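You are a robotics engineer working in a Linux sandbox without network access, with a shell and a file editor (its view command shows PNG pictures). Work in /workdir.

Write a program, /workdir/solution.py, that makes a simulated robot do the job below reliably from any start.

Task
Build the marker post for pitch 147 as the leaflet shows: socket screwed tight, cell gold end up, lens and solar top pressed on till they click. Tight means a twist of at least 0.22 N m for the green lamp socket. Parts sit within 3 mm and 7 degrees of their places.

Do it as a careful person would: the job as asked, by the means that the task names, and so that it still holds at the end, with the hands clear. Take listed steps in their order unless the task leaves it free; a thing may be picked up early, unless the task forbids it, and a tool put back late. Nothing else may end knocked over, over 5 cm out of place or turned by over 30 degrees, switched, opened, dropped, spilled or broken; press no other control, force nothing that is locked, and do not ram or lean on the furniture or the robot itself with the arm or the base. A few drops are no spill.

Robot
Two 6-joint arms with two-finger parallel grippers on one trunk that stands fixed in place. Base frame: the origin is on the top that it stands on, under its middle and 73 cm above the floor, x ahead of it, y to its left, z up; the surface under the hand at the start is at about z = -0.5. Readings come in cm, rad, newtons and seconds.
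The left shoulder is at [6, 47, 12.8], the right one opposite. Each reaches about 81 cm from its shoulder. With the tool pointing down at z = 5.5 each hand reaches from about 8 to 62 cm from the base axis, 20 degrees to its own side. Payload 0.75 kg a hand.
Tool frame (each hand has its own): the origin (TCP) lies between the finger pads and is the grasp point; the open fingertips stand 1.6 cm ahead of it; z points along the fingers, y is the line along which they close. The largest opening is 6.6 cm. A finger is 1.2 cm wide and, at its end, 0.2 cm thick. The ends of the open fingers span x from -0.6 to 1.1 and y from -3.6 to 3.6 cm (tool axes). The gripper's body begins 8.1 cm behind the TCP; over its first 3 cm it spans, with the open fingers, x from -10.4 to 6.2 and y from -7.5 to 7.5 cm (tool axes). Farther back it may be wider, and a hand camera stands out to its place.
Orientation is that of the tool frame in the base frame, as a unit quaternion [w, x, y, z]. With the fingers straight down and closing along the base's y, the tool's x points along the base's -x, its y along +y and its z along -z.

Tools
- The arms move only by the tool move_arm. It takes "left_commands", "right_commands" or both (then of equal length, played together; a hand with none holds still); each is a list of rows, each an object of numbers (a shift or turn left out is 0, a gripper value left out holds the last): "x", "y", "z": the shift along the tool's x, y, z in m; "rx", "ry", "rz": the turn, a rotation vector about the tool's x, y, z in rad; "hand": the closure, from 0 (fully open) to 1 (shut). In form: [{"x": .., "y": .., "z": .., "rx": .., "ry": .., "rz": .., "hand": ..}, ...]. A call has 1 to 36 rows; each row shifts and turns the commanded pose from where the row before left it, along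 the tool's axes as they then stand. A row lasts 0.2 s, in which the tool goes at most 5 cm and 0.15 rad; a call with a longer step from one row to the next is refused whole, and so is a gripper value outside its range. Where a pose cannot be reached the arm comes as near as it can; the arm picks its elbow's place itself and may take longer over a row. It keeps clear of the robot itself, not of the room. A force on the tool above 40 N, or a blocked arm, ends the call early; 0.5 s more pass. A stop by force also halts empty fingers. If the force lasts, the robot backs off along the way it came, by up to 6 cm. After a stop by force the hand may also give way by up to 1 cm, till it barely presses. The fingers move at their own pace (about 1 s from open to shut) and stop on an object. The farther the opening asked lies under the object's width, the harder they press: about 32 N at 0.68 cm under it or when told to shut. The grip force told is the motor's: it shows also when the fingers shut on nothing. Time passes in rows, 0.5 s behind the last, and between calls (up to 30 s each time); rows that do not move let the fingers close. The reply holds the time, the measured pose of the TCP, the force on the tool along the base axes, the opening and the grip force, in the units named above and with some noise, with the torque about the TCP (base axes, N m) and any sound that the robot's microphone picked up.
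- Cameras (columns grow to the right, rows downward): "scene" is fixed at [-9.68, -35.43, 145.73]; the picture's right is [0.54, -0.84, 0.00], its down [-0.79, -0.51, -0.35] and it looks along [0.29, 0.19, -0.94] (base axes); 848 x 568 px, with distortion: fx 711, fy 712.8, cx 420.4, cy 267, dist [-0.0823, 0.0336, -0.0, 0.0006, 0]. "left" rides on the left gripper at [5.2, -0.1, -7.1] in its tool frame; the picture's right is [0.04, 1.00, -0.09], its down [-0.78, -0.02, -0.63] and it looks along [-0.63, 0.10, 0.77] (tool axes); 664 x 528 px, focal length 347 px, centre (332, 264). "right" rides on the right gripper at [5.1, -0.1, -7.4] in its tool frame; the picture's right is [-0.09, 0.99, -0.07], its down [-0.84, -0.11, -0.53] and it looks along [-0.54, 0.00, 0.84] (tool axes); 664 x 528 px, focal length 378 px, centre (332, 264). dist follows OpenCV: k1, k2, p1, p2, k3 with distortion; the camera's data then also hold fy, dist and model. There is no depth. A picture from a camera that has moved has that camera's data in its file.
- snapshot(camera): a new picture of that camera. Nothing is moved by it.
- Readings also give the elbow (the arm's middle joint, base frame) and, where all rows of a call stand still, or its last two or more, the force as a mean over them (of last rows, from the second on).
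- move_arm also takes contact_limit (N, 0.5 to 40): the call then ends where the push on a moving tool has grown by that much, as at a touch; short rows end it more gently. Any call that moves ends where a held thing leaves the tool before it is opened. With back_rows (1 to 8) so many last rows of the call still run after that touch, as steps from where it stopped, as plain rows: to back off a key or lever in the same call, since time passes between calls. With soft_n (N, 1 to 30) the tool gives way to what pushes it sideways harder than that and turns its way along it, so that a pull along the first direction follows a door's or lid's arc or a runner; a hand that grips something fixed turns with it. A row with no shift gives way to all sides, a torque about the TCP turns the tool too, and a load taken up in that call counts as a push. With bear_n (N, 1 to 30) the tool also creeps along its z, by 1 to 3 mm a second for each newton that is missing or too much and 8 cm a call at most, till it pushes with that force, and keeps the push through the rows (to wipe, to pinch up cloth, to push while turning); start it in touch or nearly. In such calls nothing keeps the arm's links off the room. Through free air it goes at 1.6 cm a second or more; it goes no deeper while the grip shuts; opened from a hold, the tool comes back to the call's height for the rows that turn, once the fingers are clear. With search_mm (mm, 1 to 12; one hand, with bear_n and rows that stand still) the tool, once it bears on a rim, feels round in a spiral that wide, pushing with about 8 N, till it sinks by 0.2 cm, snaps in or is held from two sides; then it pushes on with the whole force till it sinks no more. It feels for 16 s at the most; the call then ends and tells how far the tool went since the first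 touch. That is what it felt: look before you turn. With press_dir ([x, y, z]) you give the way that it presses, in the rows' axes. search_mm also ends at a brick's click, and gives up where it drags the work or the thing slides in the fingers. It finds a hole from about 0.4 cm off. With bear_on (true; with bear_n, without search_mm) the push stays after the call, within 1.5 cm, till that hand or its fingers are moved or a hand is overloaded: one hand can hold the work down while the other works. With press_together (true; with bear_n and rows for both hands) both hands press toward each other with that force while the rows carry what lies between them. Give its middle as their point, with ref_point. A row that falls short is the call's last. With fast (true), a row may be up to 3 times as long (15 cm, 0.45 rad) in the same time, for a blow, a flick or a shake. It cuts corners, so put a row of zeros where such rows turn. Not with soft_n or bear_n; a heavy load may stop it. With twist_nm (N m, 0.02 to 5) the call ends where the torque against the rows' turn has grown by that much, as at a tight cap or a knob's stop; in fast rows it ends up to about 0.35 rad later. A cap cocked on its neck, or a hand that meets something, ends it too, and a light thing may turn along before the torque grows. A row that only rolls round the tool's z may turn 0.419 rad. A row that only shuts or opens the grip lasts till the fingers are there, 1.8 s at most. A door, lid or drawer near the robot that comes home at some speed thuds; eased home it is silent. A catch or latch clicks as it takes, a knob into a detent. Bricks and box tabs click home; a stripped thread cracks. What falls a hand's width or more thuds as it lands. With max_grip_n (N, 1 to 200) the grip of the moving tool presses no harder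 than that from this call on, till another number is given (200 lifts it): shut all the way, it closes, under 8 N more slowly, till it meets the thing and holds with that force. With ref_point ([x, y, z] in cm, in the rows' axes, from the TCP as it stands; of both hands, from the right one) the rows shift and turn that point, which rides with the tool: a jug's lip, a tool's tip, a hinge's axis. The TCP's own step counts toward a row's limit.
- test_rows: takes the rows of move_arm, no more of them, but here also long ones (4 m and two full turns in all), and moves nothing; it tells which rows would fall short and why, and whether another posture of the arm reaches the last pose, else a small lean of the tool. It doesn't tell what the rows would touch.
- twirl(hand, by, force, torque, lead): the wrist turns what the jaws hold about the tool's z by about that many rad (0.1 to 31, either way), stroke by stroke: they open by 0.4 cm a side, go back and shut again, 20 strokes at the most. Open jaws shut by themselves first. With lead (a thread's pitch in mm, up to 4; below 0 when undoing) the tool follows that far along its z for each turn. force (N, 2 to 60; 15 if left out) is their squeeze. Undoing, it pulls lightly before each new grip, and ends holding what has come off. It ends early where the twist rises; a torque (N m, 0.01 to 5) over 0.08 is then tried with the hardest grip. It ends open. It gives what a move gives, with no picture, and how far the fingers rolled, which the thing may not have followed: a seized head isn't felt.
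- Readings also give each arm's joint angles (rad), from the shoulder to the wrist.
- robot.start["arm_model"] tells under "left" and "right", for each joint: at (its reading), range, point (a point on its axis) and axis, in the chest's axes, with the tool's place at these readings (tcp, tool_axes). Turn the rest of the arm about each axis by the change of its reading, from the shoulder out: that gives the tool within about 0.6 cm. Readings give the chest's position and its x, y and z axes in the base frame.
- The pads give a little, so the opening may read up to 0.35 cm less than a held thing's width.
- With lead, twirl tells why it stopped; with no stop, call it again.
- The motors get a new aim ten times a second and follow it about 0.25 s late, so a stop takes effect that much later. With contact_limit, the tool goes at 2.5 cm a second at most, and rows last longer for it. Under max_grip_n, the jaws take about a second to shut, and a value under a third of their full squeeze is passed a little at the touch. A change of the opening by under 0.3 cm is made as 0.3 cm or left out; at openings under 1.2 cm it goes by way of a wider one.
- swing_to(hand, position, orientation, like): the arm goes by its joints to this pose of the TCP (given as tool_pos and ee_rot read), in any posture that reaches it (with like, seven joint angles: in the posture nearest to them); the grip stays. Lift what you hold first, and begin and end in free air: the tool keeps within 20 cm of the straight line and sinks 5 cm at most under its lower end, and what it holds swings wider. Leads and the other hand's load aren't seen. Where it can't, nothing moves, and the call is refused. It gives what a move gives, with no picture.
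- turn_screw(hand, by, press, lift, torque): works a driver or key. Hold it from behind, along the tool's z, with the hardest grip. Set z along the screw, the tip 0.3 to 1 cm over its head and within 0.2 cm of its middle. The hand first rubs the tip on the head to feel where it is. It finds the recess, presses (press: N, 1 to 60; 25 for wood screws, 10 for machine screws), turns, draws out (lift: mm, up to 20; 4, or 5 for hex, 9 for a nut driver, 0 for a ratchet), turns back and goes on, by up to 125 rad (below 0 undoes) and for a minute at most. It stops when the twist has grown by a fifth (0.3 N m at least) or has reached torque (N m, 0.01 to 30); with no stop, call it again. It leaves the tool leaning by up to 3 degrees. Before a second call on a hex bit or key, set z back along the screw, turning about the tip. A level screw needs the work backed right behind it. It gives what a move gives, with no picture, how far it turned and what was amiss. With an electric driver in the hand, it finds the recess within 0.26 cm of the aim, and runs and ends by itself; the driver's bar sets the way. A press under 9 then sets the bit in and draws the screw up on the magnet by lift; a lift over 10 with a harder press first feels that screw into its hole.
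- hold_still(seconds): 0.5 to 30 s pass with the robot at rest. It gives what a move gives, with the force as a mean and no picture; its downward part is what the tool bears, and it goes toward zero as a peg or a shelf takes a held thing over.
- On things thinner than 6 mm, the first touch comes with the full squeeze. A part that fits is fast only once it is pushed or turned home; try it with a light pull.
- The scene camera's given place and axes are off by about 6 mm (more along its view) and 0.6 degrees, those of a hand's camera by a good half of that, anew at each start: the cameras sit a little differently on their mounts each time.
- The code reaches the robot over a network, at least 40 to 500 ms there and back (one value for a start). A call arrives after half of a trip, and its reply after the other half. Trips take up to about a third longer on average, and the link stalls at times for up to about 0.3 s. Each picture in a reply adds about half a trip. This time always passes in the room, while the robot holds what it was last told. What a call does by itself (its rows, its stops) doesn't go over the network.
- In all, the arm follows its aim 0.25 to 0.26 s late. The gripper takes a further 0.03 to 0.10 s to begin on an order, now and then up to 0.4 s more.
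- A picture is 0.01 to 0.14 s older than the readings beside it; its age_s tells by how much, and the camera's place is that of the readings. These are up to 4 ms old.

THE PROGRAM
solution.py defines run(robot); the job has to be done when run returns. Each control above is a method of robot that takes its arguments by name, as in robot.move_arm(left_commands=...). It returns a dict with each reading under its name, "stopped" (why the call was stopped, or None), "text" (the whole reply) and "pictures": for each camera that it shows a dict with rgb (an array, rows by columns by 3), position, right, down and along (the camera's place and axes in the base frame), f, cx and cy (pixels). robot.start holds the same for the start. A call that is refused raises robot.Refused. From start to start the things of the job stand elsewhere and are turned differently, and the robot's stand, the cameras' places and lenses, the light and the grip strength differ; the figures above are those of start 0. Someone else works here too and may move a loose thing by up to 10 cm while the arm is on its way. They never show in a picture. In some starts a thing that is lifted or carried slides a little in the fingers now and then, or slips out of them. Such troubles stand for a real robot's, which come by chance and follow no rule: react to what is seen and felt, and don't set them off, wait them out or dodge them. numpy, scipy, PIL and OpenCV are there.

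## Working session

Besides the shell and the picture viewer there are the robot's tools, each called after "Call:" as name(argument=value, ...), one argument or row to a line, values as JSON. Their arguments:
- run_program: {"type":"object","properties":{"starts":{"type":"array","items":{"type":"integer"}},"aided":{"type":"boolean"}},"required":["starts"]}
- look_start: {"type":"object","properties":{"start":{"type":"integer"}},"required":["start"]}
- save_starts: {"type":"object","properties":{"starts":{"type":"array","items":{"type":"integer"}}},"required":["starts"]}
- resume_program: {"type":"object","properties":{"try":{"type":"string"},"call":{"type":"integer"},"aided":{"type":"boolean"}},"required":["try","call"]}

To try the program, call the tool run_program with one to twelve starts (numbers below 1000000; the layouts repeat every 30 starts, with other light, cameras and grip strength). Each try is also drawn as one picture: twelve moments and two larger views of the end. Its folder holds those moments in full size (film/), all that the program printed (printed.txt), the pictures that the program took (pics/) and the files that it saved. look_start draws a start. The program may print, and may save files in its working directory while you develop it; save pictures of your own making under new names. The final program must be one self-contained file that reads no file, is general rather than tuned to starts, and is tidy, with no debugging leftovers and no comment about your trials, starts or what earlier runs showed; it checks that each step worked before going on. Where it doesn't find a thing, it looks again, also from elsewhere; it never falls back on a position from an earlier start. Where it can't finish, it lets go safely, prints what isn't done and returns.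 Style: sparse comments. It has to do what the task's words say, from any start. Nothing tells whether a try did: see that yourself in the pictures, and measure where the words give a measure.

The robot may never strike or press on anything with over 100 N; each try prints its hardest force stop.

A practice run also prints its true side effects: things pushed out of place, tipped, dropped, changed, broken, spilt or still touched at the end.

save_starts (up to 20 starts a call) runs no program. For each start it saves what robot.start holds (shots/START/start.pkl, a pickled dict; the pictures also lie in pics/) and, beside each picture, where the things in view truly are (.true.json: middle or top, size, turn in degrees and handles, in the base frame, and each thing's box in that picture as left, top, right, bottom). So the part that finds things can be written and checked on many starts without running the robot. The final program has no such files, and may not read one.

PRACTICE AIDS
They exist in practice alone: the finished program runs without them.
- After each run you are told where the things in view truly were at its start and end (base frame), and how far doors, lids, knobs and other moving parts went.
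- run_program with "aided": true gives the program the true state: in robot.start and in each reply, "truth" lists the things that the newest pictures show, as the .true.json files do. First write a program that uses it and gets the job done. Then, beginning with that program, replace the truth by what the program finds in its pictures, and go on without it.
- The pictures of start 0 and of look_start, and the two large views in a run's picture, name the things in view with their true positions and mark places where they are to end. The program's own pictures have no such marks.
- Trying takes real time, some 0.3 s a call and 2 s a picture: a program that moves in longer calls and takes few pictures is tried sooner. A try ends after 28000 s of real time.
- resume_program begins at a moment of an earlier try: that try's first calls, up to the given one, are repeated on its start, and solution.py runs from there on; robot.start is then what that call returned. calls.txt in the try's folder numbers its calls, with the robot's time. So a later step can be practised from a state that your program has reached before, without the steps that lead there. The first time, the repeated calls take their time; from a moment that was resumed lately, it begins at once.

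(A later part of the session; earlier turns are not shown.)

View /tmp/m.png

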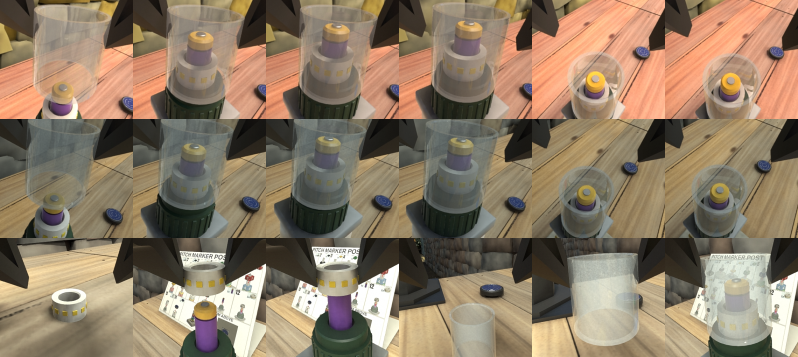

